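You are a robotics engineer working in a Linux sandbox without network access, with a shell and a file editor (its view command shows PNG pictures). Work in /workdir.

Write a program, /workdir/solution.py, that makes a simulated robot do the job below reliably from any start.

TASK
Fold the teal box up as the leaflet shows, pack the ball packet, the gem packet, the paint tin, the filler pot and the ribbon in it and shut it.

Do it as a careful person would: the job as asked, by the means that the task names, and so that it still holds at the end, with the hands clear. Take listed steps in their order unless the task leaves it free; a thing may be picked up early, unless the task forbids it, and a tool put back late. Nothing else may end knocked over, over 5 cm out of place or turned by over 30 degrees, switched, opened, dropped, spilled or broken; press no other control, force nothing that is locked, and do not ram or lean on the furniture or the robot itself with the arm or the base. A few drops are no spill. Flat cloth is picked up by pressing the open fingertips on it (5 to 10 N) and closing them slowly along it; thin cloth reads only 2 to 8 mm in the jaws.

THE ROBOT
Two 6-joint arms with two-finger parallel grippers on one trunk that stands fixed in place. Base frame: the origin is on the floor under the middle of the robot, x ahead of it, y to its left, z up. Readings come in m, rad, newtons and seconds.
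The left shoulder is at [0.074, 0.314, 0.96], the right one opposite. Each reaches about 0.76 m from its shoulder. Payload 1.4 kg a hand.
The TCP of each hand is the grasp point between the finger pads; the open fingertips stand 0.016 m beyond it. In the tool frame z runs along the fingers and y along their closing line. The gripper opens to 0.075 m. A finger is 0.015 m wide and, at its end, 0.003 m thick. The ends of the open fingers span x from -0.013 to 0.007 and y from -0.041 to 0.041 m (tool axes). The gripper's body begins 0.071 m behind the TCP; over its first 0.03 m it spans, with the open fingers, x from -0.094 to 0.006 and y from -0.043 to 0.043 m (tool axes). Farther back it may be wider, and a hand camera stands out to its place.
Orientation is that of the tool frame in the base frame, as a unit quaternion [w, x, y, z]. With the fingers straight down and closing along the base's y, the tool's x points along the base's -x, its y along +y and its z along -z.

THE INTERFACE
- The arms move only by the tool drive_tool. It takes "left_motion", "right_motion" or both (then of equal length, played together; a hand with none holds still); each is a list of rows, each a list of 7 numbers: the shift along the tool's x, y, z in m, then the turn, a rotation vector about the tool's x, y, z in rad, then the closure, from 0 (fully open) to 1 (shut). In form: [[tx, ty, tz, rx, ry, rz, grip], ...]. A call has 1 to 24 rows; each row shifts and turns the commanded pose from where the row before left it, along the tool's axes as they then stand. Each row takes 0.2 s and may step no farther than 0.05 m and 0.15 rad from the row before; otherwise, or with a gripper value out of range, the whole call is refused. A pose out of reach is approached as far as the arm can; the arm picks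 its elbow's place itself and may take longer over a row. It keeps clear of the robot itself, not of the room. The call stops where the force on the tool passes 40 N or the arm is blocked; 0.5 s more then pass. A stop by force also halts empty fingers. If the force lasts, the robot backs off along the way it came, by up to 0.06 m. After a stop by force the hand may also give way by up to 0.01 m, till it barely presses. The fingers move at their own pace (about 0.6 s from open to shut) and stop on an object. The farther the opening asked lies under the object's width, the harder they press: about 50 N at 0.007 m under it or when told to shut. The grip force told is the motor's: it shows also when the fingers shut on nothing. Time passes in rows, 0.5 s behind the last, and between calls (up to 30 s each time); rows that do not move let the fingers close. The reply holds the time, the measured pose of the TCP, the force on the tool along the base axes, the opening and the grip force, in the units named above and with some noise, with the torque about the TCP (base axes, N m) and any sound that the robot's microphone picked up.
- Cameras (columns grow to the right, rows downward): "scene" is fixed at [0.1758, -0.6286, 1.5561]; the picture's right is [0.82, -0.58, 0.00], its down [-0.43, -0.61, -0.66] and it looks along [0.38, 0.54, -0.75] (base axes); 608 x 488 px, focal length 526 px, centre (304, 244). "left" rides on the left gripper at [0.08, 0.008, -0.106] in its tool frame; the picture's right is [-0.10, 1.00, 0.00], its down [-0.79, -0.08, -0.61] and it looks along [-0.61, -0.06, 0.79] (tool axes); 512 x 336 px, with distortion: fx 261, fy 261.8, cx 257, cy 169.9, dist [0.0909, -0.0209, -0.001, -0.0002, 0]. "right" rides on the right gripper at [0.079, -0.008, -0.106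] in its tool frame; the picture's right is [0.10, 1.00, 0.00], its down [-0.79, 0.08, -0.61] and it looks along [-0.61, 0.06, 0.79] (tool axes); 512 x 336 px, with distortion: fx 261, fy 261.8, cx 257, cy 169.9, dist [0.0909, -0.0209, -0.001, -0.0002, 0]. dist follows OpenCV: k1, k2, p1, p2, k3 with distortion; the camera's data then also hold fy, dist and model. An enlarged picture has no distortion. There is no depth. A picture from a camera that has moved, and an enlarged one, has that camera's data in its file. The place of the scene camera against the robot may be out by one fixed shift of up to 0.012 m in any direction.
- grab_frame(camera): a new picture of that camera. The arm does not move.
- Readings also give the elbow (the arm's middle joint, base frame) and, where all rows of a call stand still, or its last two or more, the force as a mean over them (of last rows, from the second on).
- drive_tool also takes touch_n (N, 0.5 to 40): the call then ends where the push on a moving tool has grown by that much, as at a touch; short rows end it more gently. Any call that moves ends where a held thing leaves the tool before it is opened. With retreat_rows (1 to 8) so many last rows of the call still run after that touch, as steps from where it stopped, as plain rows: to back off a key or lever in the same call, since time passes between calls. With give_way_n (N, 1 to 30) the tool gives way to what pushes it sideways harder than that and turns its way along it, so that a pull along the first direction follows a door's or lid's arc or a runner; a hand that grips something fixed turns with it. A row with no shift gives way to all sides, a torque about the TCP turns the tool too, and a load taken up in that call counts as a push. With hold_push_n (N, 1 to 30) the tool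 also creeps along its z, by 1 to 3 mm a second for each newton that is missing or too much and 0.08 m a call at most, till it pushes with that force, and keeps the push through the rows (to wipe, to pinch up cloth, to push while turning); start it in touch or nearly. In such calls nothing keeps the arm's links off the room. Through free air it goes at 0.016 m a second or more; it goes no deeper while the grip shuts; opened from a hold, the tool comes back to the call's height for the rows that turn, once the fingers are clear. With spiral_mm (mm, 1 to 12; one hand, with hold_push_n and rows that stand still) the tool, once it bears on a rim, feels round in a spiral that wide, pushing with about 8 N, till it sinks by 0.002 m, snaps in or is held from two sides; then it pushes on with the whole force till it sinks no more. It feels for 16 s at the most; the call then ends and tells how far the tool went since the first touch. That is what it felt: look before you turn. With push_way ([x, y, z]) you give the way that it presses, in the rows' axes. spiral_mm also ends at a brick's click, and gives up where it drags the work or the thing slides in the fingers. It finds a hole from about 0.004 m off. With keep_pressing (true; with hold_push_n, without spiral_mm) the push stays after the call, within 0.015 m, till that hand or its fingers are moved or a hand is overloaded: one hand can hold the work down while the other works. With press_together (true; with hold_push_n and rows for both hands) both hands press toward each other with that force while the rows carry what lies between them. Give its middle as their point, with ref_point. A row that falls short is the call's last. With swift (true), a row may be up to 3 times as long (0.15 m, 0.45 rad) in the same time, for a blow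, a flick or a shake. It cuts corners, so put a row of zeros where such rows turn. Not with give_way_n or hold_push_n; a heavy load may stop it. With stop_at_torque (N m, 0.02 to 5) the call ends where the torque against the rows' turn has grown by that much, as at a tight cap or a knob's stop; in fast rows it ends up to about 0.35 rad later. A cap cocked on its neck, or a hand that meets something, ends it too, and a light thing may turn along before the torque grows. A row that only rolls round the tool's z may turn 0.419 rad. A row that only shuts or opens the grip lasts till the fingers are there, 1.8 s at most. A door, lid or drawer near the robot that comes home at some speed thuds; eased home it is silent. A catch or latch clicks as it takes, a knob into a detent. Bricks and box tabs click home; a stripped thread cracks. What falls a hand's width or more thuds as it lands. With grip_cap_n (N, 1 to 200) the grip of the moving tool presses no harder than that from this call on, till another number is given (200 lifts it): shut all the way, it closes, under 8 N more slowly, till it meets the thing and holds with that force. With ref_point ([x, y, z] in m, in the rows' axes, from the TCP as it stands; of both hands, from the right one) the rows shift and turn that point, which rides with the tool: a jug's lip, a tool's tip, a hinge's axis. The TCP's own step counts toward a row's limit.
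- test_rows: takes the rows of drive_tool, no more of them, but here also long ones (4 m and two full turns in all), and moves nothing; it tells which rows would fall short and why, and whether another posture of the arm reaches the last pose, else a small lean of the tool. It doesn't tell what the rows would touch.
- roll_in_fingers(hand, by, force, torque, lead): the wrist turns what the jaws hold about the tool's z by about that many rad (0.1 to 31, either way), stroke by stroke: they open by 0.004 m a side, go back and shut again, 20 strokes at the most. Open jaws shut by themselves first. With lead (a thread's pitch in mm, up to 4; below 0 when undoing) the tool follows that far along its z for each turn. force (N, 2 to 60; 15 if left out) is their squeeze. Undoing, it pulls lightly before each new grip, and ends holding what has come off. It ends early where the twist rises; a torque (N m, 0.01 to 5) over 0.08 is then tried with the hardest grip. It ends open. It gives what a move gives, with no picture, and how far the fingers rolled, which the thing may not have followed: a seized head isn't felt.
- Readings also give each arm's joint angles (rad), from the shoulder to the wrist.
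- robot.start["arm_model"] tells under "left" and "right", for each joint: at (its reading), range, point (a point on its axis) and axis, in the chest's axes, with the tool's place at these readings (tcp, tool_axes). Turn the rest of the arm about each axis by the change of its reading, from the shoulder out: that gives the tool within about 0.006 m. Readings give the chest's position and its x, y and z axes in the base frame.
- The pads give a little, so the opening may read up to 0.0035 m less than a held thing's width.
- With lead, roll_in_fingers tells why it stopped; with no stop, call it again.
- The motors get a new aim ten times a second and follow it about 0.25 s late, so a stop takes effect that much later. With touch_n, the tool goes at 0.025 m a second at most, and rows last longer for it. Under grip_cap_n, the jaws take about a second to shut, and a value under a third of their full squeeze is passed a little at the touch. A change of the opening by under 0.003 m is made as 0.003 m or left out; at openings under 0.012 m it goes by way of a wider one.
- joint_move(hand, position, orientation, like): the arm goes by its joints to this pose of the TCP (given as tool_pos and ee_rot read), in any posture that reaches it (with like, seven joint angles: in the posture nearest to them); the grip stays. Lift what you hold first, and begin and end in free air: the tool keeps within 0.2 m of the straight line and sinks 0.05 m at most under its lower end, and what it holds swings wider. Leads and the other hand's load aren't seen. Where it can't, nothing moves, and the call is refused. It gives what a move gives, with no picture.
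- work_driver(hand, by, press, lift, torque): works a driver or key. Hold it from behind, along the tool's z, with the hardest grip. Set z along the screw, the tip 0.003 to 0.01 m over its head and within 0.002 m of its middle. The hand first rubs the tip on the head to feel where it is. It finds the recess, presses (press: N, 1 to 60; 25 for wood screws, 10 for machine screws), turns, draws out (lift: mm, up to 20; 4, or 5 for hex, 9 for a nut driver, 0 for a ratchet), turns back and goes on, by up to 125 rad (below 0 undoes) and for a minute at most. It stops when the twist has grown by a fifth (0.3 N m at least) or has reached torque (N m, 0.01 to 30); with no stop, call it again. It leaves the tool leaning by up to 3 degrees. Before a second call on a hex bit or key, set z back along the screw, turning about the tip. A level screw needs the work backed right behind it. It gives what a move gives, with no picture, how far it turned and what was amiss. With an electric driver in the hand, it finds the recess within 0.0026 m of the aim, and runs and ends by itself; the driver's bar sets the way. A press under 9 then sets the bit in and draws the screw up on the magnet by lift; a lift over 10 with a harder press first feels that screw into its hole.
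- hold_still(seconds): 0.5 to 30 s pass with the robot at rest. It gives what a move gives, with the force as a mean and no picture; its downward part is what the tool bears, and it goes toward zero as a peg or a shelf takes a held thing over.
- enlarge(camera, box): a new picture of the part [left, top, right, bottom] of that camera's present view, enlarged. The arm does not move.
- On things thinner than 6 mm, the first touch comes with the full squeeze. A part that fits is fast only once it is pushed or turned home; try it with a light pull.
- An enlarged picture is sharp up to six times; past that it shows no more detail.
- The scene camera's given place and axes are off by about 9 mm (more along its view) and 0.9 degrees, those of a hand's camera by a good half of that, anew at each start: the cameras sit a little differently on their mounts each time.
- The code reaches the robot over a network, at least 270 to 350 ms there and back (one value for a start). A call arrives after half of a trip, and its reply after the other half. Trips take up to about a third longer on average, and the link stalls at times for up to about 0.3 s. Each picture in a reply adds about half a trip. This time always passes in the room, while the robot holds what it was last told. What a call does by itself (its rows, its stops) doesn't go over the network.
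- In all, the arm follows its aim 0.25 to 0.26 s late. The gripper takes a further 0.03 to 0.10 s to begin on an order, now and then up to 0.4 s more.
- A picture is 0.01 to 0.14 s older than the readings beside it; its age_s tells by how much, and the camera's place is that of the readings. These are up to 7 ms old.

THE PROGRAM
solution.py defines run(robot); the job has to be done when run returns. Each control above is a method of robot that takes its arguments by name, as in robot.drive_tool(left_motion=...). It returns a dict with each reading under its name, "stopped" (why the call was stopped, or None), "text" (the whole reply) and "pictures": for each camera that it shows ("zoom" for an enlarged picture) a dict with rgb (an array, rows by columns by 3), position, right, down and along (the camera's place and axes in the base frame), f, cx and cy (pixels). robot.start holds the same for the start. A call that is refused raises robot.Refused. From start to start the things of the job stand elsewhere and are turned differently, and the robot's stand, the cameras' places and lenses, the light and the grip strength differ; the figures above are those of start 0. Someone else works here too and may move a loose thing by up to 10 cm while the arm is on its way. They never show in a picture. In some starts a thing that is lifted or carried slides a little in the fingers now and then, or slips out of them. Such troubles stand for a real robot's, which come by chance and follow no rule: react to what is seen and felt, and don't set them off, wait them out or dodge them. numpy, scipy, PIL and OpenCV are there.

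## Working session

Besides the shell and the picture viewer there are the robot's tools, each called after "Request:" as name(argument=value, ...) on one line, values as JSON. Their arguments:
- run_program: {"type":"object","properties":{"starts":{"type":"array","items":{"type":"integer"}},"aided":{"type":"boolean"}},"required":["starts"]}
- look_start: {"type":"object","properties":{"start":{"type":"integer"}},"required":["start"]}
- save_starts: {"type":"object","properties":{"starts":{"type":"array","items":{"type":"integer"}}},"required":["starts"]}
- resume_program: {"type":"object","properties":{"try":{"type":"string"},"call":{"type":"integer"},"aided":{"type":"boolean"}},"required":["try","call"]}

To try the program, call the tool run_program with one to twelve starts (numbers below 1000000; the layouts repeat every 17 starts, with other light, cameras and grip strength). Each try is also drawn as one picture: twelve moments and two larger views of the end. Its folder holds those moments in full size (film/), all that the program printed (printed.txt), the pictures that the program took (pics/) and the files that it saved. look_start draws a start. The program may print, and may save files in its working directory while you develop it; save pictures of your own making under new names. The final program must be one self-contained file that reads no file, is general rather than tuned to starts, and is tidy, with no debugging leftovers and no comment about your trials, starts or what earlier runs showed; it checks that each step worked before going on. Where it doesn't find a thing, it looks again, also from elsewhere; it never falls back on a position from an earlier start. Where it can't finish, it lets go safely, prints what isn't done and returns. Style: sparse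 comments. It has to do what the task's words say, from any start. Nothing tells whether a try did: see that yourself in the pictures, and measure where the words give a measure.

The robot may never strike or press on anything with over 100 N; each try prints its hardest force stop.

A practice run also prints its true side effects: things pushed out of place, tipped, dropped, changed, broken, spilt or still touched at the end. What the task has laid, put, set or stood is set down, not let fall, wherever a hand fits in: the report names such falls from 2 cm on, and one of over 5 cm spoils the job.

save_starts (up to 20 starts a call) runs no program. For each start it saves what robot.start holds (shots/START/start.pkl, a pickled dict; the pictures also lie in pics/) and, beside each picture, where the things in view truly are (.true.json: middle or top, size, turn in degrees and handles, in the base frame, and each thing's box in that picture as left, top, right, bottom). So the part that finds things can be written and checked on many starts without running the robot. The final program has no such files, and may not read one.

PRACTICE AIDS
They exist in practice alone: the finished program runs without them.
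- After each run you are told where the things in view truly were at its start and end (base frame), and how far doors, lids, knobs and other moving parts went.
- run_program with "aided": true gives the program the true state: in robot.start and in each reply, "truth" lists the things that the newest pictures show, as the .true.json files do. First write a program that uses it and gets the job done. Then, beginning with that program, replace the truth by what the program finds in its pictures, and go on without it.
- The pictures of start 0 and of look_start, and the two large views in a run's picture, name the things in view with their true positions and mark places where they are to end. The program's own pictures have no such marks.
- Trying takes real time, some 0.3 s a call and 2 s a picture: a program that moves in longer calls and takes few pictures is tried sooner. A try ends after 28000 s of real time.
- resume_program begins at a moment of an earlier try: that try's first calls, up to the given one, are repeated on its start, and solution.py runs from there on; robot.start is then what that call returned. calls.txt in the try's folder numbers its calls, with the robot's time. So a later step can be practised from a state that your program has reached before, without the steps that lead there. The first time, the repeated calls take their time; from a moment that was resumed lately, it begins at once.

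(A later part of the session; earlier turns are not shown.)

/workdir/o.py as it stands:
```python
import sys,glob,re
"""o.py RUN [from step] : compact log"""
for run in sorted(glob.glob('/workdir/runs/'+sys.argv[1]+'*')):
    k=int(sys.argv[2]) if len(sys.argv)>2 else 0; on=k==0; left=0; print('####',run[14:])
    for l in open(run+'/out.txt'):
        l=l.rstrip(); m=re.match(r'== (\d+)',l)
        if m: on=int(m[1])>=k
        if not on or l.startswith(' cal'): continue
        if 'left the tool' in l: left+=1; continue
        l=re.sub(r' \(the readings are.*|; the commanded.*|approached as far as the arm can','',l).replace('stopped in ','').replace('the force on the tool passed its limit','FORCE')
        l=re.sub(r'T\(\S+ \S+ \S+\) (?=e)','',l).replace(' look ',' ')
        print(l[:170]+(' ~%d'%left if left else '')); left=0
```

Request:
run_program(starts=[121,123,125,130,135,120,122,124], aided=true)

```text
start 121: the program ran to its end; ended at 1745 s after 822 calls; force stops 0; side effects: none; picture: runs/088_start121/film.png
truly, at the start (base frame, m): teal box middle [0.464, -0.191, 0.741], turned 162.0 degrees; ball packet middle [0.401, 0.278, 0.758], turned 47.0 degrees; teal box inside top [0.464, -0.193, 0.743], turned 162.0 degrees; gem packet middle [0.487, 0.253, 0.757], turned 47.0 degrees; paint tin middle [0.493, 0.138, 0.758], turned 47.0 degrees; filler pot middle [0.548, 0.196, 0.758], turned 47.0 degrees; ribbon middle [0.432, 0.195, 0.757], turned 47.0 degrees; teal box right side middle [0.361, -0.157, 0.741], turned to -0.0 degrees (shut 90.0, open 0.0); teal box right front ear middle [0.397, -0.05, 0.741], turned to -0.0 degrees (shut 90.0, open 0.0); supplies board middle [0.451, 0.232, 0.758], turned 47.0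 degrees; teal box front wall middle [0.499, -0.083, 0.741], turned to -0.0 degrees (shut 90.0, open 0.0); teal box right back ear middle [0.326, -0.264, 0.741], turned to 0.0 degrees (shut 90.0, open 0.0); teal box wall top middle [0.509, -0.055, 0.741], turned to -0.0 degrees (shut 90.0, open 0.0); teal box inner wall middle [0.518, -0.027, 0.741], turned to -0.0 degrees (shut 90.0, open 0.0); teal box back wall middle [0.429, -0.299, 0.741], turned to -0.0 degrees (shut 90.0, open 0.0); teal box left side middle [0.567, -0.225, 0.741], turned to -0.0 degrees (shut 90.0, open 0.0)
truly, at the end (base frame, m): teal box middle [0.4, -0.069, 0.741], turned -180.0 degrees; ball packet middle [0.436, -0.041, 0.753], turned 0.0 degrees; teal box inside top [0.4, -0.07, 0.743], turned -180.0 degrees; gem packet middle [0.357, -0.074, 0.752], turned 0.0 degrees; paint tin middle [0.368, -0.026, 0.753], turned -27.0 degrees; filler pot middle [0.374, -0.122, 0.753], turned -26.0 degrees; ribbon middle [0.428, -0.093, 0.752], turned -12.0 degrees; supplies board middle [0.451, 0.232, 0.758], turned 47.0 degrees; teal box right back ear middle [0.348, -0.152, 0.768], turned to 89.5 degrees (shut 90.0, open 0.0); teal box back wall middle [0.4, -0.156, 0.768], turned to 87.7 degrees (shut 90.0, open 0.0); teal box left back ear middle [0.453, -0.152, 0.768], turned to 89.5 degrees (shut 90.0, open 0.0)
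truly, parts that move: teal box right side turns from 90 (shut) to 0 (open) degrees: -0 at the start, -0 to 122.6 on the way, 89.6 at the end; teal box right front ear turns from 90 (shut) to 0 (open) degrees: -0 at the start, -1.3 to 130.3 on the way, 89.6 at the end; teal box front wall turns from 90 (shut) to 0 (open) degrees: -0 at the start, -5.4 to 90.5 on the way, 89.5 at the end; teal box right back ear turns from 90 (shut) to 0 (open) degrees: 0 at the start, -2.5 to 148.1 on the way, 89.5 at the end; teal box wall top turns from 90 (shut) to 0 (open) degrees: -0 at the start, -0.1 to 96.6 on the way, 88.9 at the end; teal box inner wall turns from 90 (shut) to 0 (open) degrees: -0 at the start, -0 to 108.7 on the way, 90.3 at the end; teal box back wall turns from 90 (shut) to 0 (open) degrees: -0 at the start, -0.8 to 87.9 on the way, 87.7 at the end; teal box left side turns from 90 (shut) to 0 (open) degrees: -0 at the start, -0 to 145.7 on the way, 89.6 at the end

start 123: the program ran to its end; ended at 1846 s after 901 calls; force stops 0; side effects: none; picture: runs/088_start123/film.png
truly, at the start (base frame, m): teal box middle [0.4, -0.189, 0.741], turned 152.0 degrees; ball packet middle [0.481, 0.148, 0.758], turned 132.0 degrees; teal box inside top [0.4, -0.19, 0.743], turned 152.0 degrees; gem packet middle [0.514, 0.231, 0.757], turned 132.0 degrees; paint tin middle [0.63, 0.226, 0.758], turned 132.0 degrees; filler pot middle [0.576, 0.286, 0.758], turned 132.0 degrees; ribbon middle [0.568, 0.171, 0.757], turned 132.0 degrees; teal box right side middle [0.304, -0.139, 0.741], turned to -0.0 degrees (shut 90.0, open 0.0); teal box right front ear middle [0.357, -0.039, 0.741], turned to -0.0 degrees (shut 90.0, open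 0.0); teal box front wall middle [0.453, -0.088, 0.741], turned to -0.0 degrees (shut 90.0, open 0.0); teal box wall top middle [0.467, -0.062, 0.741], turned to -0.0 degrees (shut 90.0, open 0.0); teal box right back ear middle [0.252, -0.239, 0.741], turned to 0.0 degrees (shut 90.0, open 0.0); teal box inner wall middle [0.48, -0.036, 0.741], turned to -0.0 degrees (shut 90.0, open 0.0); teal box back wall middle [0.348, -0.289, 0.741], turned to -0.0 degrees (shut 90.0, open 0.0); teal box left side middle [0.496, -0.239, 0.741], turned to -0.0 degrees (shut 90.0, open 0.0); teal box left front ear middle [0.548, -0.139, 0.741], turned to -0.0 degrees (shut 90.0, open 0.0)
truly, at the end (base frame, m): teal box middle [0.38, -0.06, 0.741], turned -179.0 degrees; ball packet middle [0.413, -0.029, 0.753], turned -179.0 degrees; teal box inside top [0.38, -0.061, 0.743], turned -179.0 degrees; gem packet middle [0.338, -0.064, 0.752], turned 180.0 degrees; paint tin middle [0.349, -0.022, 0.753], turned 42.0 degrees; filler pot middle [0.359, -0.111, 0.753], turned 43.0 degrees; ribbon middle [0.406, -0.09, 0.752], turned 147.0 degrees; teal box right back ear middle [0.329, -0.144, 0.768], turned to 89.5 degrees (shut 90.0, open 0.0); teal box back wall middle [0.382, -0.147, 0.768], turned to 87.7 degrees (shut 90.0, open 0.0); teal box left back ear middle [0.434, -0.142, 0.768], turned to 89.5 degrees (shut 90.0, open 0.0); supplies board middle [0.532, 0.193, 0.758], turned 132.0 degrees
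truly, parts that move: teal box right side turns from 90 (shut) to 0 (open) degrees: -0 at the start, -0 to 127.5 on the way, 89.7 at the end; teal box right front ear turns from 90 (shut) to 0 (open) degrees: -0 at the start, -1.1 to 130.7 on the way, 89.6 at the end; teal box front wall turns from 90 (shut) to 0 (open) degrees: -0 at the start, -4.2 to 90.5 on the way, 89.5 at the end; teal box wall top turns from 90 (shut) to 0 (open) degrees: -0 at the start, -0.1 to 97.1 on the way, 90.5 at the end; teal box right back ear turns from 90 (shut) to 0 (open) degrees: 0 at the start, -0.6 to 148.1 on the way, 89.5 at the end; teal box inner wall turns from 90 (shut) to 0 (open) degrees: -0 at the start, -0 to 101.6 on the way, 88.7 at the end; teal box back wall turns from 90 (shut) to 0 (open) degrees: -0 at the start, -1.1 to 89.2 on the way, 87.7 at the end; teal box left side turns from 90 (shut) to 0 (open) degrees: -0 at the start, -0 to 143.7 on the way, 89.7 at the end

start 125: the program ran to its end; ended at 1717 s after 825 calls; force stops 0; side effects: none; picture: runs/088_start125/film.png
truly, at the start (base frame, m): teal box middle [0.405, -0.108, 0.741], turned 152.0 degrees; ball packet middle [0.474, 0.278, 0.758], turned 75.0 degrees; teal box inside top [0.404, -0.11, 0.743], turned 152.0 degrees; gem packet middle [0.562, 0.296, 0.757], turned 75.0 degrees; paint tin middle [0.621, 0.197, 0.758], turned 75.0 degrees; filler pot middle [0.642, 0.275, 0.758], turned 75.0 degrees; ribbon middle [0.541, 0.219, 0.757], turned 75.0 degrees; teal box right side middle [0.309, -0.058, 0.741], turned to -0.0 degrees (shut 90.0, open 0.0); teal box right back ear middle [0.257, -0.158, 0.741], turned to 0.0 degrees (shut 90.0, open 0.0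); teal box right front ear middle [0.361, 0.041, 0.741], turned to -0.0 degrees (shut 90.0, open 0.0); teal box back wall middle [0.353, -0.209, 0.741], turned to -0.0 degrees (shut 90.0, open 0.0); teal box front wall middle [0.458, -0.008, 0.741], turned to -0.0 degrees (shut 90.0, open 0.0); teal box wall top middle [0.471, 0.019, 0.741], turned to -0.0 degrees (shut 90.0, open 0.0); teal box right lid wing middle [0.215, -0.262, 0.741], turned to 0.0 degrees (shut 90.0, open 0.0); teal box inner wall middle [0.485, 0.045, 0.741], turned to -0.0 degrees (shut 90.0, open 0.0); teal box left side middle [0.501, -0.158, 0.741], turned to -0.0 degrees (shut 90.0, open 0.0)
truly, at the end (base frame, m): teal box middle [0.415, -0.032, 0.741], turned 179.0 degrees; ball packet middle [0.451, -0.004, 0.753], turned -2.0 degrees; teal box inside top [0.414, -0.034, 0.743], turned 179.0 degrees; gem packet middle [0.372, -0.035, 0.752], turned -2.0 degrees; paint tin middle [0.384, 0.01, 0.753], turned -2.0 degrees; filler pot middle [0.391, -0.09, 0.753], turned -16.0 degrees; ribbon middle [0.439, -0.053, 0.752], turned -1.0 degrees; supplies board middle [0.54, 0.261, 0.758], turned 75.0 degrees; teal box right back ear middle [0.361, -0.115, 0.768], turned to 89.5 degrees (shut 90.0, open 0.0); teal box back wall middle [0.413, -0.12, 0.768], turned to 87.7 degrees (shut 90.0, open 0.0); teal box left back ear middle [0.465, -0.117, 0.768], turned to 89.5 degrees (shut 90.0, open 0.0)
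truly, parts that move: teal box right side turns from 90 (shut) to 0 (open) degrees: -0 at the start, -0 to 129.2 on the way, 90.1 at the end; teal box right back ear turns from 90 (shut) to 0 (open) degrees: 0 at the start, 0 to 147.4 on the way, 89.5 at the end; teal box right front ear turns from 90 (shut) to 0 (open) degrees: -0 at the start, -0.1 to 131.1 on the way, 89.6 at the end; teal box back wall turns from 90 (shut) to 0 (open) degrees: -0 at the start, -0.9 to 89.5 on the way, 87.7 at the end; teal box front wall turns from 90 (shut) to 0 (open) degrees: -0 at the start, -3.3 to 90.5 on the way, 89.5 at the end; teal box wall top turns from 90 (shut) to 0 (open) degrees: -0 at the start, -0.1 to 102.7 on the way, 90.4 at the end; teal box right lid wing turns from 90 (shut) to 0 (open) degrees: 0 at the start, 0 to 154.1 on the way, 89.6 at the end; teal box inner wall turns from 90 (shut) to 0 (open) degrees: -0 at the start, -0 to 100.1 on the way, 88.8 at the end

start 130: the program ran to its end; ended at 1909 s after 910 calls; force stops 0; side effects: none; picture: runs/088_start130/film.png
truly, at the start (base frame, m): teal box middle [0.367, -0.236, 0.741], turned 157.0 degrees; ball packet middle [0.462, 0.123, 0.758], turned -128.0 degrees; teal box inside top [0.366, -0.237, 0.743], turned 157.0 degrees; gem packet middle [0.374, 0.14, 0.757], turned -128.0 degrees; paint tin middle [0.357, 0.254, 0.758], turned -128.0 degrees; filler pot middle [0.308, 0.19, 0.758], turned -128.0 degrees; ribbon middle [0.423, 0.203, 0.757], turned -128.0 degrees; supplies board middle [0.408, 0.164, 0.758], turned -128.0 degrees; teal box front wall middle [0.411, -0.131, 0.741], turned to -0.0 degrees (shut 90.0, open 0.0); teal box wall top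 middle [0.422, -0.103, 0.741], turned to -0.0 degrees (shut 90.0, open 0.0); teal box right front ear middle [0.31, -0.09, 0.741], turned to -0.0 degrees (shut 90.0, open 0.0); teal box right side middle [0.267, -0.194, 0.741], turned to -0.0 degrees (shut 90.0, open 0.0); teal box inner wall middle [0.433, -0.076, 0.741], turned to -0.0 degrees (shut 90.0, open 0.0); teal box left front ear middle [0.51, -0.173, 0.741], turned to -0.0 degrees (shut 90.0, open 0.0); teal box left side middle [0.467, -0.277, 0.741], turned to -0.0 degrees (shut 90.0, open 0.0); teal box back wall middle [0.324, -0.34, 0.741], turned to -0.0 degrees (shut 90.0, open 0.0)
truly, at the end (base frame, m): teal box middle [0.364, -0.137, 0.741], turned -180.0 degrees; ball packet middle [0.401, -0.11, 0.753], turned -180.0 degrees; teal box inside top [0.364, -0.138, 0.743], turned -180.0 degrees; gem packet middle [0.32, -0.141, 0.752], turned 180.0 degrees; paint tin middle [0.334, -0.09, 0.753], turned 157.0 degrees; filler pot middle [0.342, -0.187, 0.753], turned 172.0 degrees; ribbon middle [0.397, -0.16, 0.752], turned 172.0 degrees; teal box right back ear middle [0.313, -0.22, 0.768], turned to 89.5 degrees (shut 90.0, open 0.0); teal box back wall middle [0.365, -0.224, 0.768], turned to 87.7 degrees (shut 90.0, open 0.0); teal box left back ear middle [0.417, -0.22, 0.768], turned to 89.5 degrees (shut 90.0, open 0.0); teal box lid middle [0.364, -0.144, 0.791], turned to 94.6 degrees (shut 90.0, open 0.0); teal box right lid wing middle [0.287, -0.142, 0.77], turned to 89.8 degrees (shut 90.0, open 0.0); teal box right side middle [0.283, -0.137, 0.768], turned to 90.2 degrees (shut 90.0, open 0.0); supplies board middle [0.408, 0.164, 0.758], turned -128.0 degrees; teal box left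 lid wing middle [0.441, -0.141, 0.77], turned to 90.0 degrees (shut 90.0, open 0.0); leaflet middle [0.628, -0.254, 0.873], turned -97.0 degrees
truly, parts that move: teal box front wall turns from 90 (shut) to 0 (open) degrees: -0 at the start, -3.6 to 90.5 on the way, 89.5 at the end; teal box wall top turns from 90 (shut) to 0 (open) degrees: -0 at the start, -0.1 to 95.5 on the way, 88.8 at the end; teal box right front ear turns from 90 (shut) to 0 (open) degrees: -0 at the start, -2.8 to 130.5 on the way, 89.6 at the end; teal box right side turns from 90 (shut) to 0 (open) degrees: -0 at the start, -0 to 136.6 on the way, 90.2 at the end; teal box inner wall turns from 90 (shut) to 0 (open) degrees: -0 at the start, -0 to 103.2 on the way, 90.4 at the end; teal box left front ear turns from 90 (shut) to 0 (open) degrees: -0 at the start, -8.7 to 131.8 on the way, 89.6 at the end; teal box left side turns from 90 (shut) to 0 (open) degrees: -0 at the start, -0 to 140.4 on the way, 89.7 at the end; teal box back wall turns from 90 (shut) to 0 (open) degrees: -0 at the start, -0.9 to 87.7 on the way, 87.7 at the end

start 135: the program ran to its end; ended at 1821 s after 864 calls; force stops 0; side effects: none; picture: runs/088_start135/film.png
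truly, at the start (base frame, m): teal box middle [0.497, -0.162, 0.741], turned 164.0 degrees; ball packet middle [0.517, 0.183, 0.758], turned -109.0 degrees; teal box inside top [0.497, -0.163, 0.743], turned 164.0 degrees; gem packet middle [0.429, 0.17, 0.757], turned -109.0 degrees; paint tin middle [0.376, 0.272, 0.758], turned -109.0 degrees; filler pot middle [0.35, 0.197, 0.758], turned -109.0 degrees; ribbon middle [0.454, 0.246, 0.757], turned -109.0 degrees; supplies board middle [0.453, 0.204, 0.758], turned -109.0 degrees; teal box right side middle [0.393, -0.131, 0.741], turned to -0.0 degrees (shut 90.0, open 0.0); teal box right front ear middle [0.425, -0.023, 0.741], turned to -0.0 degrees (shut 90.0, open 0.0); teal box right back ear middle [0.362, -0.239, 0.741], turned to 0.0 degrees (shut 90.0, open 0.0); teal box inner wall middle [0.546, 0.004, 0.741], turned to -0.0 degrees (shut 90.0, open 0.0); teal box wall top middle [0.538, -0.024, 0.741], turned to -0.0 degrees (shut 90.0, open 0.0); teal box front wall middle [0.529, -0.053, 0.741], turned to -0.0 degrees (shut 90.0, open 0.0); teal box right lid wing middle [0.34, -0.35, 0.741], turned to 0.0 degrees (shut 90.0, open 0.0); teal box back wall middle [0.465, -0.27, 0.741], turned to -0.0 degrees (shut 90.0, open 0.0)
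truly, at the end (base frame, m): teal box middle [0.398, -0.044, 0.741], turned -179.0 degrees; ball packet middle [0.431, -0.015, 0.753], turned -180.0 degrees; teal box inside top [0.398, -0.046, 0.743], turned -179.0 degrees; gem packet middle [0.356, -0.048, 0.752], turned 0.0 degrees; paint tin middle [0.366, 0.004, 0.753], turned 163.0 degrees; filler pot middle [0.375, -0.097, 0.753], turned 178.0 degrees; ribbon middle [0.424, -0.065, 0.752], turned 147.0 degrees; supplies board middle [0.453, 0.204, 0.758], turned -109.0 degrees; teal box right back ear middle [0.347, -0.128, 0.768], turned to 89.5 degrees (shut 90.0, open 0.0); teal box back wall middle [0.399, -0.132, 0.768], turned to 87.7 degrees (shut 90.0, open 0.0); teal box left back ear middle [0.452, -0.126, 0.768], turned to 89.5 degrees (shut 90.0, open 0.0)
truly, parts that move: teal box right side turns from 90 (shut) to 0 (open) degrees: -0 at the start, -0 to 130.6 on the way, 89.7 at the end; teal box right front ear turns from 90 (shut) to 0 (open) degrees: -0 at the start, -1.9 to 130.3 on the way, 89.6 at the end; teal box right back ear turns from 90 (shut) to 0 (open) degrees: 0 at the start, 0 to 148.9 on the way, 89.5 at the end; teal box inner wall turns from 90 (shut) to 0 (open) degrees: -0 at the start, -0 to 105.1 on the way, 89.9 at the end; teal box wall top turns from 90 (shut) to 0 (open) degrees: -0 at the start, -0.1 to 96.7 on the way, 89.3 at the end; teal box front wall turns from 90 (shut) to 0 (open) degrees: -0 at the start, -3.1 to 90.5 on the way, 89.5 at the end; teal box right lid wing turns from 90 (shut) to 0 (open) degrees: 0 at the start, 0 to 153.4 on the way, 89.4 at the end; teal box back wall turns from 90 (shut) to 0 (open) degrees: -0 at the start, -1.1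 to 88.9 on the way, 87.7 at the end

start 120: the program ran to its end; ended at 2058 s after 925 calls; force stops 1, the hardest at 40 N; side effects: none; picture: runs/088_start120/film.png
truly, at the start (base frame, m): teal box middle [0.382, -0.198, 0.741], turned 170.0 degrees; ball packet middle [0.508, 0.204, 0.758], turned -39.0 degrees; teal box inside top [0.382, -0.2, 0.743], turned 170.0 degrees; gem packet middle [0.49, 0.117, 0.757], turned -39.0 degrees; paint tin middle [0.375, 0.102, 0.758], turned -39.0 degrees; filler pot middle [0.438, 0.052, 0.758], turned -39.0 degrees; ribbon middle [0.427, 0.167, 0.757], turned -39.0 degrees; teal box right front ear middle [0.294, -0.069, 0.741], turned to -0.0 degrees (shut 90.0, open 0.0); teal box front wall middle [0.401, -0.087, 0.741], turned to -0.0 degrees (shut 90.0, open 0.0); teal box right side middle [0.276, -0.18, 0.741], turned to -0.0 degrees (shut 90.0, open 0.0); teal box wall top middle [0.406, -0.057, 0.741], turned to -0.0 degrees (shut 90.0, open 0.0); teal box inner wall middle [0.411, -0.028, 0.741], turned to -0.0 degrees (shut 90.0, open 0.0); teal box left front ear middle [0.507, -0.105, 0.741], turned to -0.0 degrees (shut 90.0, open 0.0); teal box right back ear middle [0.257, -0.291, 0.741], turned to 0.0 degrees (shut 90.0, open 0.0); teal box left side middle [0.489, -0.216, 0.741], turned to -0.0 degrees (shut 90.0, open 0.0); teal box back wall middle [0.363, -0.31, 0.741], turned to -0.0 degrees (shut 90.0, open 0.0)
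truly, at the end (base frame, m): teal box middle [0.32, -0.081, 0.741], turned -180.0 degrees; ball packet middle [0.36, -0.055, 0.753], turned 0.0 degrees; teal box inside top [0.32, -0.082, 0.743], turned -180.0 degrees; gem packet middle [0.283, -0.086, 0.752], turned -30.0 degrees; filler pot middle [0.438, 0.052, 0.758], turned -39.0 degrees; teal box lid flap middle [0.322, -0.392, 0.762], turned to 66.7 degrees (shut 90.0, open 0.0); teal box right lid wing middle [0.246, -0.306, 0.763], turned to 94.3 degrees (shut 90.0, open 0.0); teal box lid middle [0.321, -0.302, 0.742], turned to -1.0 degrees (shut 90.0, open 0.0); teal box left lid wing middle [0.398, -0.305, 0.763], turned to 90.8 degrees (shut 90.0, open 0.0); teal box back wall middle [0.321, -0.194, 0.742], turned to 0.9 degrees (shut 90.0, open 0.0); teal box right back ear middle [0.268, -0.166, 0.768], turned to 86.9 degrees (shut 90.0, open 0.0); teal box left back ear middle [0.373, -0.165, 0.768], turned to 86.5 degrees (shut 90.0, open 0.0); supplies board middle [0.466, 0.151, 0.758], turned -39.0 degrees
truly, parts that move: teal box right front ear turns from 90 (shut) to 0 (open) degrees: -0 at the start, -0.8 to 130.8 on the way, 89.6 at the end; teal box front wall turns from 90 (shut) to 0 (open) degrees: -0 at the start, -3.7 to 90.7 on the way, 89.5 at the end; teal box right side turns from 90 (shut) to 0 (open) degrees: -0 at the start, -0 to 126.5 on the way, 89.3 at the end; teal box wall top turns from 90 (shut) to 0 (open) degrees: -0 at the start, -0.1 to 91.2 on the way, 89.2 at the end; teal box inner wall turns from 90 (shut) to 0 (open) degrees: -0 at the start, -0 to 110.4 on the way, 90.1 at the end; teal box left front ear turns from 90 (shut) to 0 (open) degrees: -0 at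 the start, -22.5 to 131.3 on the way, 89.6 at the end; teal box right back ear turns from 90 (shut) to 0 (open) degrees: 0 at the start, -1.2 to 148.6 on the way, 86.9 at the end; teal box left side turns from 90 (shut) to 0 (open) degrees: -0 at the start, -0 to 146 on the way, 89.3 at the end

start 122: the program ran to its end; ended at 1929 s after 865 calls; force stops 1, the hardest at 40 N; side effects: none; picture: runs/088_start122/film.png
truly, at the start (base frame, m): teal box middle [0.424, -0.391, 0.741], turned 161.0 degrees; ball packet middle [0.439, 0.041, 0.758], turned 152.0 degrees; teal box inside top [0.424, -0.393, 0.743], turned 161.0 degrees; gem packet middle [0.441, 0.13, 0.757], turned 152.0 degrees; paint tin middle [0.551, 0.165, 0.758], turned 152.0 degrees; filler pot middle [0.48, 0.203, 0.758], turned 152.0 degrees; ribbon middle [0.512, 0.092, 0.757], turned 152.0 degrees; teal box right front ear middle [0.359, -0.249, 0.741], turned to -0.0 degrees (shut 90.0, open 0.0); teal box inner wall middle [0.48, -0.228, 0.741], turned to -0.0 degrees (shut 90.0, open 0.0); teal box wall top middle [0.471, -0.256, 0.741], turned to -0.0 degrees (shut 90.0, open 0.0); teal box right side middle [0.322, -0.356, 0.741], turned to -0.0 degrees (shut 90.0, open 0.0); teal box front wall middle [0.461, -0.284, 0.741], turned to -0.0 degrees (shut 90.0, open 0.0); supplies board middle [0.471, 0.101, 0.758], turned 152.0 degrees; teal box left front ear middle [0.563, -0.32, 0.741], turned to -0.0 degrees (shut 90.0, open 0.0); teal box right back ear middle [0.286, -0.462, 0.741], turned to 0.0 degrees (shut 90.0, open 0.0)
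truly, at the end (base frame, m): teal box middle [0.336, -0.124, 0.741], turned -179.0 degrees; ball packet middle [0.372, -0.098, 0.753], turned -180.0 degrees; teal box inside top [0.336, -0.125, 0.743], turned -179.0 degrees; gem packet middle [0.441, 0.13, 0.757], turned 152.0 degrees; paint tin middle [0.551, 0.165, 0.758], turned 152.0 degrees; filler pot middle [0.48, 0.203, 0.758], turned 152.0 degrees; ribbon middle [0.512, 0.092, 0.757], turned 152.0 degrees; teal box lid flap middle [0.339, -0.435, 0.775], turned to 62.2 degrees (shut 90.0, open 0.0); teal box right lid wing middle [0.263, -0.348, 0.771], turned to 94.4 degrees (shut 90.0, open 0.0); teal box lid middle [0.338, -0.345, 0.75], turned to -1.4 degrees (shut 90.0, open 0.0); teal box left lid wing middle [0.415, -0.346, 0.771], turned to 89.5 degrees (shut 90.0, open 0.0); teal box back wall middle [0.337, -0.237, 0.744], turned to 4.5 degrees (shut 90.0, open 0.0); teal box right back ear middle [0.285, -0.209, 0.768], turned to 87.3 degrees (shut 90.0, open 0.0); teal box left back ear middle [0.39, -0.208, 0.768], turned to 86.3 degrees (shut 90.0, open 0.0); teal box right side middle [0.255, -0.124, 0.768], turned to 89.9 degrees (shut 90.0, open 0.0); teal box left side middle [0.418, -0.123, 0.768], turned to 89.2 degrees (shut 90.0, open 0.0)
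truly, parts that move: teal box right front ear turns from 90 (shut) to 0 (open) degrees: -0 at the start, -1.2 to 130.6 on the way, 89.6 at the end; teal box inner wall turns from 90 (shut) to 0 (open) degrees: -0 at the start, -0 to 110.4 on the way, 92 at the end; teal box wall top turns from 90 (shut) to 0 (open) degrees: -0 at the start, -0.1 to 89.3 on the way, 87.2 at the end; teal box right side turns from 90 (shut) to 0 (open) degrees: -0 at the start, -0 to 128.5 on the way, 89.9 at the end; teal box front wall turns from 90 (shut) to 0 (open) degrees: -0 at the start, -4.3 to 90.6 on the way, 89.5 at the end; teal box left front ear turns from 90 (shut) to 0 (open) degrees: -0 at the start, -21.8 to 131.3 on the way, 89.6 at the end; teal box right back ear turns from 90 (shut) to 0 (open) degrees: 0 at the start, 0 to 149.1 on the way, 87.3 at the end; teal box back wall turns from 90 (shut) to 0 (open) degrees: -0 at the start, -0.6 to 68.1 on the way, 4.5 at the end

start 124: the program ran to its end; ended at 1758 s after 825 calls; force stops 0; side effects: none; picture: runs/088_start124/film.png
truly, at the start (base frame, m): teal box middle [0.358, -0.183, 0.741], turned 176.0 degrees; ball packet middle [0.39, 0.312, 0.758], turned 5.0 degrees; teal box inside top [0.358, -0.185, 0.743], turned 176.0 degrees; gem packet middle [0.437, 0.236, 0.757], turned 5.0 degrees; paint tin middle [0.365, 0.146, 0.758], turned 5.0 degrees; filler pot middle [0.444, 0.153, 0.758], turned 5.0 degrees; ribbon middle [0.357, 0.229, 0.757], turned 5.0 degrees; teal box front wall middle [0.365, -0.07, 0.741], turned to -0.0 degrees (shut 90.0, open 0.0); teal box wall top middle [0.367, -0.04, 0.741], turned to -0.0 degrees (shut 90.0, open 0.0); teal box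 right front ear middle [0.258, -0.064, 0.741], turned to -0.0 degrees (shut 90.0, open 0.0); teal box inner wall middle [0.369, -0.011, 0.741], turned to -0.0 degrees (shut 90.0, open 0.0); teal box right side middle [0.25, -0.176, 0.741], turned to -0.0 degrees (shut 90.0, open 0.0); teal box left front ear middle [0.473, -0.077, 0.741], turned to -0.0 degrees (shut 90.0, open 0.0); teal box left side middle [0.466, -0.19, 0.741], turned to -0.0 degrees (shut 90.0, open 0.0); supplies board middle [0.396, 0.244, 0.758], turned 5.0 degrees; teal box back wall middle [0.351, -0.296, 0.741], turned to -0.0 degrees (shut 90.0, open 0.0)
truly, at the end (base frame, m): teal box middle [0.373, -0.05, 0.741], turned -178.0 degrees; ball packet middle [0.406, -0.02, 0.753], turned 2.0 degrees; teal box inside top [0.374, -0.052, 0.743], turned -178.0 degrees; gem packet middle [0.327, -0.055, 0.752], turned 2.0 degrees; paint tin middle [0.339, -0.012, 0.753], turned -54.0 degrees; filler pot middle [0.352, -0.1, 0.753], turned -68.0 degrees; ribbon middle [0.402, -0.08, 0.752], turned 22.0 degrees; supplies board middle [0.396, 0.244, 0.758], turned 5.0 degrees; teal box right back ear middle [0.324, -0.135, 0.768], turned to 89.5 degrees (shut 90.0, open 0.0); teal box back wall middle [0.376, -0.138, 0.768], turned to 87.6 degrees (shut 90.0, open 0.0); teal box left back ear middle [0.429, -0.132, 0.768], turned to 89.5 degrees (shut 90.0, open 0.0)
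truly, parts that move: teal box front wall turns from 90 (shut) to 0 (open) degrees: -0 at the start, -5.1 to 90.5 on the way, 89.5 at the end; teal box wall top turns from 90 (shut) to 0 (open) degrees: -0 at the start, -0.1 to 93.1 on the way, 85.8 at the end; teal box right front ear turns from 90 (shut) to 0 (open) degrees: -0 at the start, -2.1 to 130.1 on the way, 89.6 at the end; teal box inner wall turns from 90 (shut) to 0 (open) degrees: -0 at the start, -0 to 107.9 on the way, 93.5 at the end; teal box right side turns from 90 (shut) to 0 (open) degrees: -0 at the start, -0 to 123.8 on the way, 89.5 at the end; teal box left front ear turns from 90 (shut) to 0 (open) degrees: -0 at the start, -8.2 to 131.1 on the way, 89.6 at the end; teal box left side turns from 90 (shut) to 0 (open) degrees: -0 at the start, -0 to 140.2 on the way, 89 at the end; teal box back wall turns from 90 (shut) to 0 (open) degrees: -0 at the start, -0.8 to 88.3 on the way, 87.6 at the end
```

```bash
cd /workdir; for r in runs/088_*; do echo $r; tail -1 $r/out.txt; grep -E "Trouble|GAVE|Traceback" $r/out.txt | uniq -c; done; python3 o.py 088_start120 6 | cut -c1-200 | head -120
```

```text
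runs/088_start120
== end #925 t=2058 T(0.320 -0.081 0) flap 67 nbe 87 nw 94 fbe 86 fw 91
      1 Trouble with the side walls: the box has been moved
      5 Trouble with packing: the paint tin isn't to be seen
      1 GAVE UP
runs/088_start121
== end #822 t=1745 T(0.400 -0.069 0) back 88 nbe 90 fbe 90
      1 Trouble with the filler pot: it has slipped
runs/088_start122
== end #865 t=1929 T(0.336 -0.124 1) back 4 flap 62 near 90 nbe 87 nw 94 far 89 fbe 86 fw 90
      5 Trouble with packing: the ball packet isn't to be seen
      1 GAVE UP
runs/088_start123
== end #901 t=1845 T(0.380 -0.060 1) back 88 nbe 90 fbe 90
runs/088_start124
== end #825 t=1757 T(0.373 -0.050 2) back 88 nbe 90 fbe 90
runs/088_start125
== end #825 t=1717 T(0.415 -0.032 -1) back 88 nbe 90 fbe 90
runs/088_start130
== end #910 t=1909 T(0.364 -0.137 0) back 88 lid 95 near 90 nbe 90 nw 90 fbe 90 fw 90
runs/088_start135
== end #864 t=1821 T(0.398 -0.044 1) back 88 nbe 90 fbe 90
      1 Trouble with the side walls: the box has been moved
#### 088_start120
== 6 the inner wall #302 t=657
  #319 roll [50, 45, 58, 56] [0.4 0.5 0.5] T(0.390 -0.155 0) front 59 top 64 near 86 nbe 88 far 78 ffe 81 fbe 86
  #320 roll [65, 42, 52, 56] [-1.8 -3.8  0.2] T(0.390 -0.154 0) front 70 top 67 near 86 nbe 88 far 78 ffe 84 fbe 86
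  #321 roll [80, 41, 46, 55] [-2.9 -3.7  1.9] T(0.390 -0.154 0) front 80 top 64 near 86 nbe 88 far 78 fbe 86
  #322 roll [89, 41, 40, 55] [-3.3 -3.6  1.9] T(0.390 -0.154 0) front 89 top 60 near 86 nbe 88 far 79 ffe 102 fbe 86
  #323 roll [89, 42, 28, 56] [-2.3 -3.7  3.2] T(0.391 -0.155 0) front 91 top 64 inner 7 near 86 nbe 88 far 82 ffe 105 fbe 86
  #324 roll [89, 42, 18, 56] [-1.9 -4.2  7. ] T(0.391 -0.155 -1) front 91 top 68 inner 10 near 86 nbe 88 far 83 ffe 107 fbe 86
  #325 roll [89, 38, 14, 55] [-1.5 -5.1  8. ] T(0.391 -0.155 -1) front 91 top 72 inner 15 near 86 nbe 88 far 86 ffe 108 fbe 86
  #326 roll [89, 30, 12, 50] [-2.  -2.5 -1.4] T(0.391 -0.155 -1) top 71 inner 48 near 87 nbe 88 far 87 ffe 93 fbe 86
  #327 roll [89, 25, 8, 44] [-4.5 -1.4 -9.9] T(0.391 -0.155 -1 tilt1) front 88 top 74 inner 68 near 87 nbe 88 far 88 ffe 89 fbe 86
  #343 closed 0.0093 20.7 T(0.391 -0.154 -1 tilt2) top 71 inner 109 near 88 nbe 87 far 88 fbe 86 ~2
  #344 dragged 13 26 T(0.390 -0.155 -1) top 72 inner 108 near 88 nbe 87 far 88 fbe 86
  #348 closed 0.0087 30.7 T(0.390 -0.154 -1 tilt2) top 74 inner 106 near 88 nbe 87 far 88 fbe 86
  #349 dragged 18 32 T(0.389 -0.154 -1) top 74 inner 106 near 88 nbe 87 far 88 fbe 86
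  #353 closed 0.009 24.6 T(0.389 -0.154 -1 tilt1) top 74 inner 106 near 88 nbe 87 far 88 fbe 86
  #354 dragged 10 26 T(0.388 -0.154 -1) top 74 inner 106 near 88 nbe 86 far 88 fbe 86
  #358 closed 0.0087 29.6 T(0.388 -0.153 -1 tilt1) top 75 inner 106 near 88 nbe 86 far 88 fbe 86
  #359 dragged 24 36 T(0.387 -0.153 -1) top 75 inner 106 near 88 nbe 86 fbe 86
  #362 lock_tabs T(0.387 -0.154 -1 tilt1) top 74 inner 105 near 88 nbe 86 far 88 fbe 86
 #370 r n18 0.26 BAD e(31 -1 -4.0 z-0.2) front 30/90 top 80/74 inner 99/105 near 75/88
 #370 r n56 0.79 BAD e(18 -4 -0.6 z0.7) front 55/90 top 77/74 inner 0/105 far 80/88 ffe 78/90
 #374 r n160 0.73 e(22 -2 -1.5 z-0.3) front 93/90 top 80/74 inner 99/105 near 79/88
 #374 r n193 0.78 UNSHOWN e(16 -2 -0.1 z0.6) front 89/90 top 80/74 inner 0/105 far 80/88 ffe 78/90
 #376 r n135 0.75 UNSHOWN e(11 -1 -0.8 z1.9) front 94/90 top 80/74 inner 99/105 near 75/88 nbe 91/86
 #376 r n224 0.91 UNSHOWN e(17 -5 -0.7 z-1.7) front 88/90 top 127/74 inner 0/105 nfe 78/90 ffe 79/90
 #378 r n117 0.93 e(17 -3 -0.8 z-0.0) front 90/90 top 80/74 inner 99/105 near 80/88
 #378 r n168 0.97 UNSHOWN e(16 -3 -0.6 z-1.1) front 88/90 top 93/74 inner 0/105 nfe 77/90 ffe 78/90
 #380 r n159 0.78 e(16 -3 -0.3 z0.9) front 90/90 top 80/74 inner 99/105 near 75/88
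 #380 r n191 0.97 UNSHOWN e(16 -3 -0.4 z0.8) front 90/90 top 113/74 inner 0/105 ffe 78/90
 #382 r n65 0.62 e(27 0 -0.2 z0.0) front 91/90 top 80/74 inner 99/105 near 75/88
 #382 r n101 0.97 UNSHOWN e(11 -0 -0.2 z-0.8) front 91/90 top 103/74 inner 0/105 near 92/88 nfe 77/90 far 83/88 ffe 78/90
 #384 r n91 0.50 BAD e(16 -3 -0.5 z-0.8) front 27/90 top 80/74 inner 99/105 near 76/88
 #384 r n156 0.99 UNSHOWN e(15 -3 -0.3 z-0.8) front 85/90 top 66/74 inner 0/105
 #386 r n145 0.66 e(16 -3 -0.6 z-0.4) front 90/90 top 80/74 inner 99/105 near 76/88
 #386 r n200 0.93 e(16 -3 -0.2 z-1.0) front 89/90 top 103/74 inner 0/105 far 80/88 ffe 78/90
  ! #393 heard: click, click
  #394 pressed 0 [ 0.2 82.3 61. ] T(0.356 -0.156 6) top 90 inner 89 nbe 86 fbe 86
  #396 released T(0.356 -0.156 6) top 90 inner 89 nbe 86 fbe 86
== 7 the back wall #396 t=887
 #424 r n42 0.98 UNSHOWN e(19 -1 -0.6 z1.1) front 86/90 top 103/90 inner 0/89 back 18/21 nfe 78/90 far 85/89 ffe 78/90
 #427 r n248 0.88 e(15 -4 -1.2 z-0.8) top 102/90 back 20/21
== 8 the wings and the flap #427 t=940
 #469 r n130 0.89 e(15 -3 -0.6 z-0.8) top 103/91 inner 0/90 back -1/? nw 18/19 ffe 78/90
 #488 r n96 0.97 e(17 -3 -1.0 z-0.2) top 103/91 inner 0/90 nw 74/74 ffe 78/90
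 #507 r n96 0.92 e(17 -4 -0.2 z-0.1) top 103/91 inner 0/90 nw 94/94 ffe 78/90
 #526 r n146 0.92 e(16 -4 -0.2 z0.7) top 103/91 inner 0/90 ffe 78/90 fw 4/6
 #542 r n145 0.92 e(16 -6 -0.5 z0.6) top 103/90 inner 0/90 ffe 78/90 fw 5/6
 #559 r n121 0.91 e(16 -6 -0.4 z0.4) top 103/90 inner 0/90 ffe 78/90 fw 8/8
 #576 r n122 0.90 e(17 -6 -0.8 z0.3) top 103/90 inner 0/90 ffe 78/90 fw 14/15
 #595 r n121 0.90 e(15 -5 -0.2 z1.0) front 86/90 top 102/90 inner -0/90 ffe 78/90 fw 84/85
 #613 r n147 0.88 e(15 -6 -0.3 z-0.1) front 86/90 top 102/90 inner -0/90 ffe 78/90 fw 93/93
 #635 r n140 0.89 e(15 -4 -0.6 z-1.9) front 86/90 top 102/90 inner -0/90 flap 18/18 ffe 78/90
 #654 r n139 0.90 e(15 -2 -0.6 z-2.0) front 86/90 top 102/90 inner -0/90 flap 66/67 ffe 78/90
== 9 packing #656 t=1400
 #670 r n84 0.59 BAD e(15 -1 0.1 z0.7) top 102/89 inner -0/90 ffe 78/90
  #679 ball packet 0.99 z8 [18. -0.]
  #683 close ball packet 0.9622 [-1. -2.] T(0.320 -0.080 0) top 89 inner 90 flap 67 nw 94 fw 91
  planned ball packet [38. 26.]
  #703 no ball packet (span 0.04)
  #706 no ball packet (span 0.15)
  #708 no ball packet (span 0.15)
  #710 no ball packet (span 0.15)
  #712 no ball packet (span 0.15)
  #714 no ball packet (span 0.15)
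  #717 no ball packet (span 0.15)
  #719 ball packet 0.67 seat [42. 25.] true in box (40 25 12) yaw 0 tilt 0
  #721 gem packet 0.99 z8 [18. -2.]
  #724 close gem packet 0.9796 [-2. -1.] T(0.320 -0.080 0) top 89 inner 90 flap 67 nw 94
  planned gem packet [-38.  -4.]
  #744 gem packet 0.94 seat [-36.  -5.] true in box (-37 -5 11) yaw -30 tilt 0
  #747 paint tin 1.00 z8 [21. -4.]
  #751 close paint tin 0.9999 [-1.  0.] T(0.320 -0.081 0) top 89 inner 90 flap 67
  planned paint tin [-26.  41.]
  #770 no paint tin (span 0.04)
  #772 no paint tin (span 0.15)
  #774 no paint tin (span 0.15)
  #776 no paint tin (span 0.15)
  #778 no paint tin (span 0.15)
  #780 no paint tin (span 0.15)
  #783 no paint tin (span 0.15)
  #785 no paint tin (span 0.15)
  #787 no paint tin (span 0.28)
  #789 no paint tin (span 0.28)
  #791 no paint tin (span 0.28)
  #793 no paint tin (span 0.28)
  #795 no paint tin (span 0.28)
  #797 no paint tin (span 0.28)
  #799 no paint tin (span 0.28)
Trouble with packing: the paint tin isn't to be seen
  #803 no paint tin (span 0.15)
  #803 no ribbon (span 0.15)
  #805 no paint tin (span 0.15)
  #807 no paint tin (span 0.15)
  #809 no paint tin (span 0.15)
  #811 no paint tin (span 0.15)
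  #814 no paint tin (span 0.15)
  #816 no paint tin (span 0.15)
  #818 no paint tin (span 0.28)
  #820 no paint tin (span 0.28)
  #822 no paint tin (span 0.28)
  #824 no paint tin (span 0.28)
  #826 no paint tin (span 0.28)
  #828 no paint tin (span 0.28)
  #830 no paint tin (span 0.28)
Trouble with packing: the paint tin isn't to be seen
  #834 no paint tin (span 0.15)
  #834 no ribbon (span 0.15)
  #836 no paint tin (span 0.15)
  #838 no paint tin (span 0.15)
  #840 no paint tin (span 0.15)
  #842 no paint tin (span 0.15)
  #845 no paint tin (span 0.15)
  #847 no paint tin (span 0.15)
  #849 no paint tin (span 0.28)
  #851 no paint tin (span 0.28)
  #853 no paint tin (span 0.28)
  #855 no paint tin (span 0.28)
  #857 no paint tin (span 0.28)
  #859 no paint tin (span 0.28)
```

```bash
cd /workdir; sed -n '/def pick/,$p' src/h_pack.py | sed -n '20,200p'; python3 o.py 088_start122 7 | cut -c1-200 | head -90
```

```text
        self.move(hand, pose, speed=0.05, settle=1)
        hand.cap = 9
        self.grip(hand, 0)
        self.wait(0.5)
        return pose, across

    def holding(self, across, leeway=0.007):
        return across - 0.007 < self.left.opening < across + leeway

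    def lower(self, pose):
        self.move(self.left, self.left.lifted(pose, 0.03), speed=0.06, settle=2)
        self.move(self.left, raised(pose, 0.009), speed=0.03)

    def set_down(self, pose, across):
        hand = self.left
        self.move(hand, raised(pose, -0.001), speed=0.03, settle=1)
        self.grip(hand, across + 0.008)
        self.move(hand, hand.lifted(pose, 0.03), speed=0.05)

    def transfer(self, item):
        hand = self.left
        origin, across = self.pick(item)
        hold, boxed = inv(origin) @ item.pose, item.name in self.seats
        try:
            if not self.holding(across):
                raise Trouble("the fingers have missed")
            if boxed and not self.holding(across, 0.0008):
                self.grip(hand, across + 0.01)
                raise Trouble("the fingers have caught the card too")
            self.move(hand, [hand.lifted(origin, height) for height in (0.03, 0.075)], speed=0.08)
            if not self.holding(across):
                raise Trouble("it has slipped")
            self.hover(hand, lambda: hand.lifted(self.plan_place(item, hold, across), 0.072), 0, TABLE + 0.08)
            place = self.plan_place(item, hold, across)
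            item.pose = frame(None, (place @ hold)[:3, 3])
            self.seats.pop(item.name, None)
            self.travel(hand, hand.lifted(place, 0.072), 0)
            if not self.holding(across):
                raise Trouble("it has slipped")
            self.lower(place)
            if hand.pose[2, 3] > place[2, 3] + 0.016:
                raise Trouble("something is in the way")
            self.set_down(place, across)
        except Trouble as trouble:
            print(f"Trouble with the {item.name}: {trouble}")
            if self.holding(across):
                item.pose = origin @ hold
                self.travel(hand, hand.lifted(origin, 0.075), 0, TABLE + 0.08)
                self.lower(origin)
                self.set_down(origin, across)
            else:
                self.grip(hand, min(OPENING, hand.opening + 0.008))
        finally:
            hand.cap = 200
        self.move(hand, hand.lifted(hand.want, TABLE + 0.09 - hand.want[2, 3]), speed=0.1)

    def pack(self):
        spot = self.tray_spot(0.082)
        if np.linalg.norm(spot[:2] - self.left.chain.point[0, :2]) > 0.53:
            spot = self.ground.spot((0.35, -0.03), 0.07, [(-0.1, 0.1, -0.15, 0.11), (-0.1, 0.1, -0.35, -0.15)])
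        self.bring(spot)
        self.park(self.right)
        self.home = None
        self.overview([item for item in self.items if item.name not in self.seats] or self.items[:1])
        for item in self.items * 2:
            for _ in range(5):
                if self.packed(item):
                    break
                self.transfer(item)
                self.inspect(item)
            else:
                raise Trouble(f"the {item.name} doesn't get into the box")
        for item in self.items:
            self.inspect(item)
        loose = [item.name for item in self.items if not self.packed(item)]
        if loose:
            raise Trouble(f"the {loose[0]} doesn't lie in the box")
#### 088_start122
== 7 the back wall #401 t=860
 #403 r n59 0.78 BAD e(5 -15 0.1 z0.2) top 38/89 inner 1/90 nfe 77/90 ffe 78/90
 #416 r n53 0.75 BAD e(5 -19 -0.4 z0.3) top 38/89 inner 1/90 nfe 77/90 ffe 78/90
 #432 r n67 0.99 UNSHOWN e(6 0 0.1 z0.2) top 37/89 inner 0/90 back 45/21 nfe 77/90 ffe 78/90
 #435 r n225 0.85 e(4 -1 -0.1 z-0.5) top 39/89 back 19/21
== 8 the wings and the flap #435 t=928
 #439 l n94 0.59 BAD e(7 -4 -0.2 z1.3) top 39/89 inner 1/90 nfe 77/90 ffe 78/90
 #470 r n135 0.94 e(5 -2 0.1 z-0.7) top 39/89 inner 1/92 back -1/? nfe 77/90 nw 17/20 ffe 78/90
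 #491 r n106 1.00 e(6 -2 -0.3 z-1.0) top 39/89 inner 1/92 nfe 77/90 nw 75/76 ffe 78/90
 #510 r n94 0.94 e(7 -3 -0.6 z-0.7) top 39/89 inner 1/92 nfe 77/90 nw 94/95 ffe 78/90
 #530 r n144 0.94 e(5 -3 -0.6 z0.1) top 39/89 inner 1/92 nfe 77/90 ffe 78/90 fw 2/2
 #547 r n126 0.89 e(5 -3 -0.6 z-0.1) top 39/89 inner 1/92 nfe 77/90 ffe 78/90 fw 8/7
 #565 r n130 0.91 e(4 -3 -0.4 z0.1) top 39/89 inner 1/92 nfe 77/90 ffe 78/90 fw 25/24
 #584 r n157 0.92 e(4 -2 -0.1 z-0.1) top 39/89 inner 1/92 nfe 77/90 ffe 78/90 fw 86/87
 #603 r n177 0.94 e(5 -3 -0.6 z-0.7) top 39/89 inner 1/92 nfe 77/90 ffe 78/90 fw 92/93
 #623 r n138 0.95 e(5 -3 -1.0 z-0.6) top 39/88 inner 1/92 flap 18/18 nfe 77/90 ffe 78/90
A pinch is broken off: the card isn't in the fingers
 #641 r n120 0.82 e(5 1 -1.0 z-0.0) top 39/89 inner 1/92 flap 35/39 nfe 77/90 ffe 78/90
 #659 r n140 0.90 e(5 -0 -0.2 z-0.1) top 39/88 inner 1/92 flap 61/62 nfe 77/90 ffe 78/90
== 9 packing #661 t=1382
 #665 r n57 0.66 BAD e(6 -11 -0.3 z-0.1) top 39/87 inner 1/92 nfe 77/90 ffe 78/90
 #678 r n58 0.78 BAD e(4 -15 -0.6 z0.1) top 39/87 inner 1/92 nfe 77/90 ffe 78/90
  #687 ball packet 1.00 z8 [ 6. -5.]
  #691 close ball packet 0.9955 [1. 0.] T(0.336 -0.124 1) top 87 inner 92 flap 62
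  planned ball packet [38. 26.]
  #710 no ball packet (span 0.04)
  #712 no ball packet (span 0.15)
  #714 no ball packet (span 0.15)
  #716 no ball packet (span 0.15)
  #718 no ball packet (span 0.15)
  #720 no ball packet (span 0.15)
  #722 no ball packet (span 0.15)
  #724 no ball packet (span 0.15)
  #726 no ball packet (span 0.28)
  #728 no ball packet (span 0.28)
  #730 no ball packet (span 0.28)
  #732 no ball packet (span 0.28)
  #734 no ball packet (span 0.28)
  #737 no ball packet (span 0.28)
  #739 no ball packet (span 0.28)
Trouble with packing: the ball packet isn't to be seen
  #743 no ball packet (span 0.15)
  #743 no gem packet (span 0.15)
  #743 no paint tin (span 0.15)
  #743 no filler pot (span 0.15)
  #743 no ribbon (span 0.15)
  #745 no ball packet (span 0.15)
  #747 no ball packet (span 0.15)
  #749 no ball packet (span 0.15)
  #751 no ball packet (span 0.15)
  #753 no ball packet (span 0.15)
  #755 no ball packet (span 0.15)
  #757 no ball packet (span 0.28)
  #759 no ball packet (span 0.28)
  #761 no ball packet (span 0.28)
  #763 no ball packet (span 0.28)
  #765 no ball packet (span 0.28)
  #768 no ball packet (span 0.28)
  #770 no ball packet (span 0.28)
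Trouble with packing: the ball packet isn't to be seen
  #774 no ball packet (span 0.15)
  #774 no gem packet (span 0.15)
  #774 no paint tin (span 0.15)
  #774 no filler pot (span 0.15)
  #774 no ribbon (span 0.15)
  #776 no ball packet (span 0.15)
  #778 no ball packet (span 0.15)
  #780 no ball packet (span 0.15)
  #782 no ball packet (span 0.15)
  #784 no ball packet (span 0.15)
  #786 no ball packet (span 0.15)
  #788 no ball packet (span 0.28)
  #790 no ball packet (span 0.28)
  #792 no ball packet (span 0.28)
  #794 no ball packet (span 0.28)
  #796 no ball packet (span 0.28)
  #799 no ball packet (span 0.28)
  #801 no ball packet (span 0.28)
Trouble with packing: the ball packet isn't to be seen
  #805 no ball packet (span 0.15)
  #805 no gem packet (span 0.15)
  #805 no paint tin (span 0.15)
  #805 no filler pot (span 0.15)
  #805 no ribbon (span 0.15)
  #807 no ball packet (span 0.15)
  #809 no ball packet (span 0.15)
  #811 no ball packet (span 0.15)
  #813 no ball packet (span 0.15)
  #815 no ball packet (span 0.15)
```

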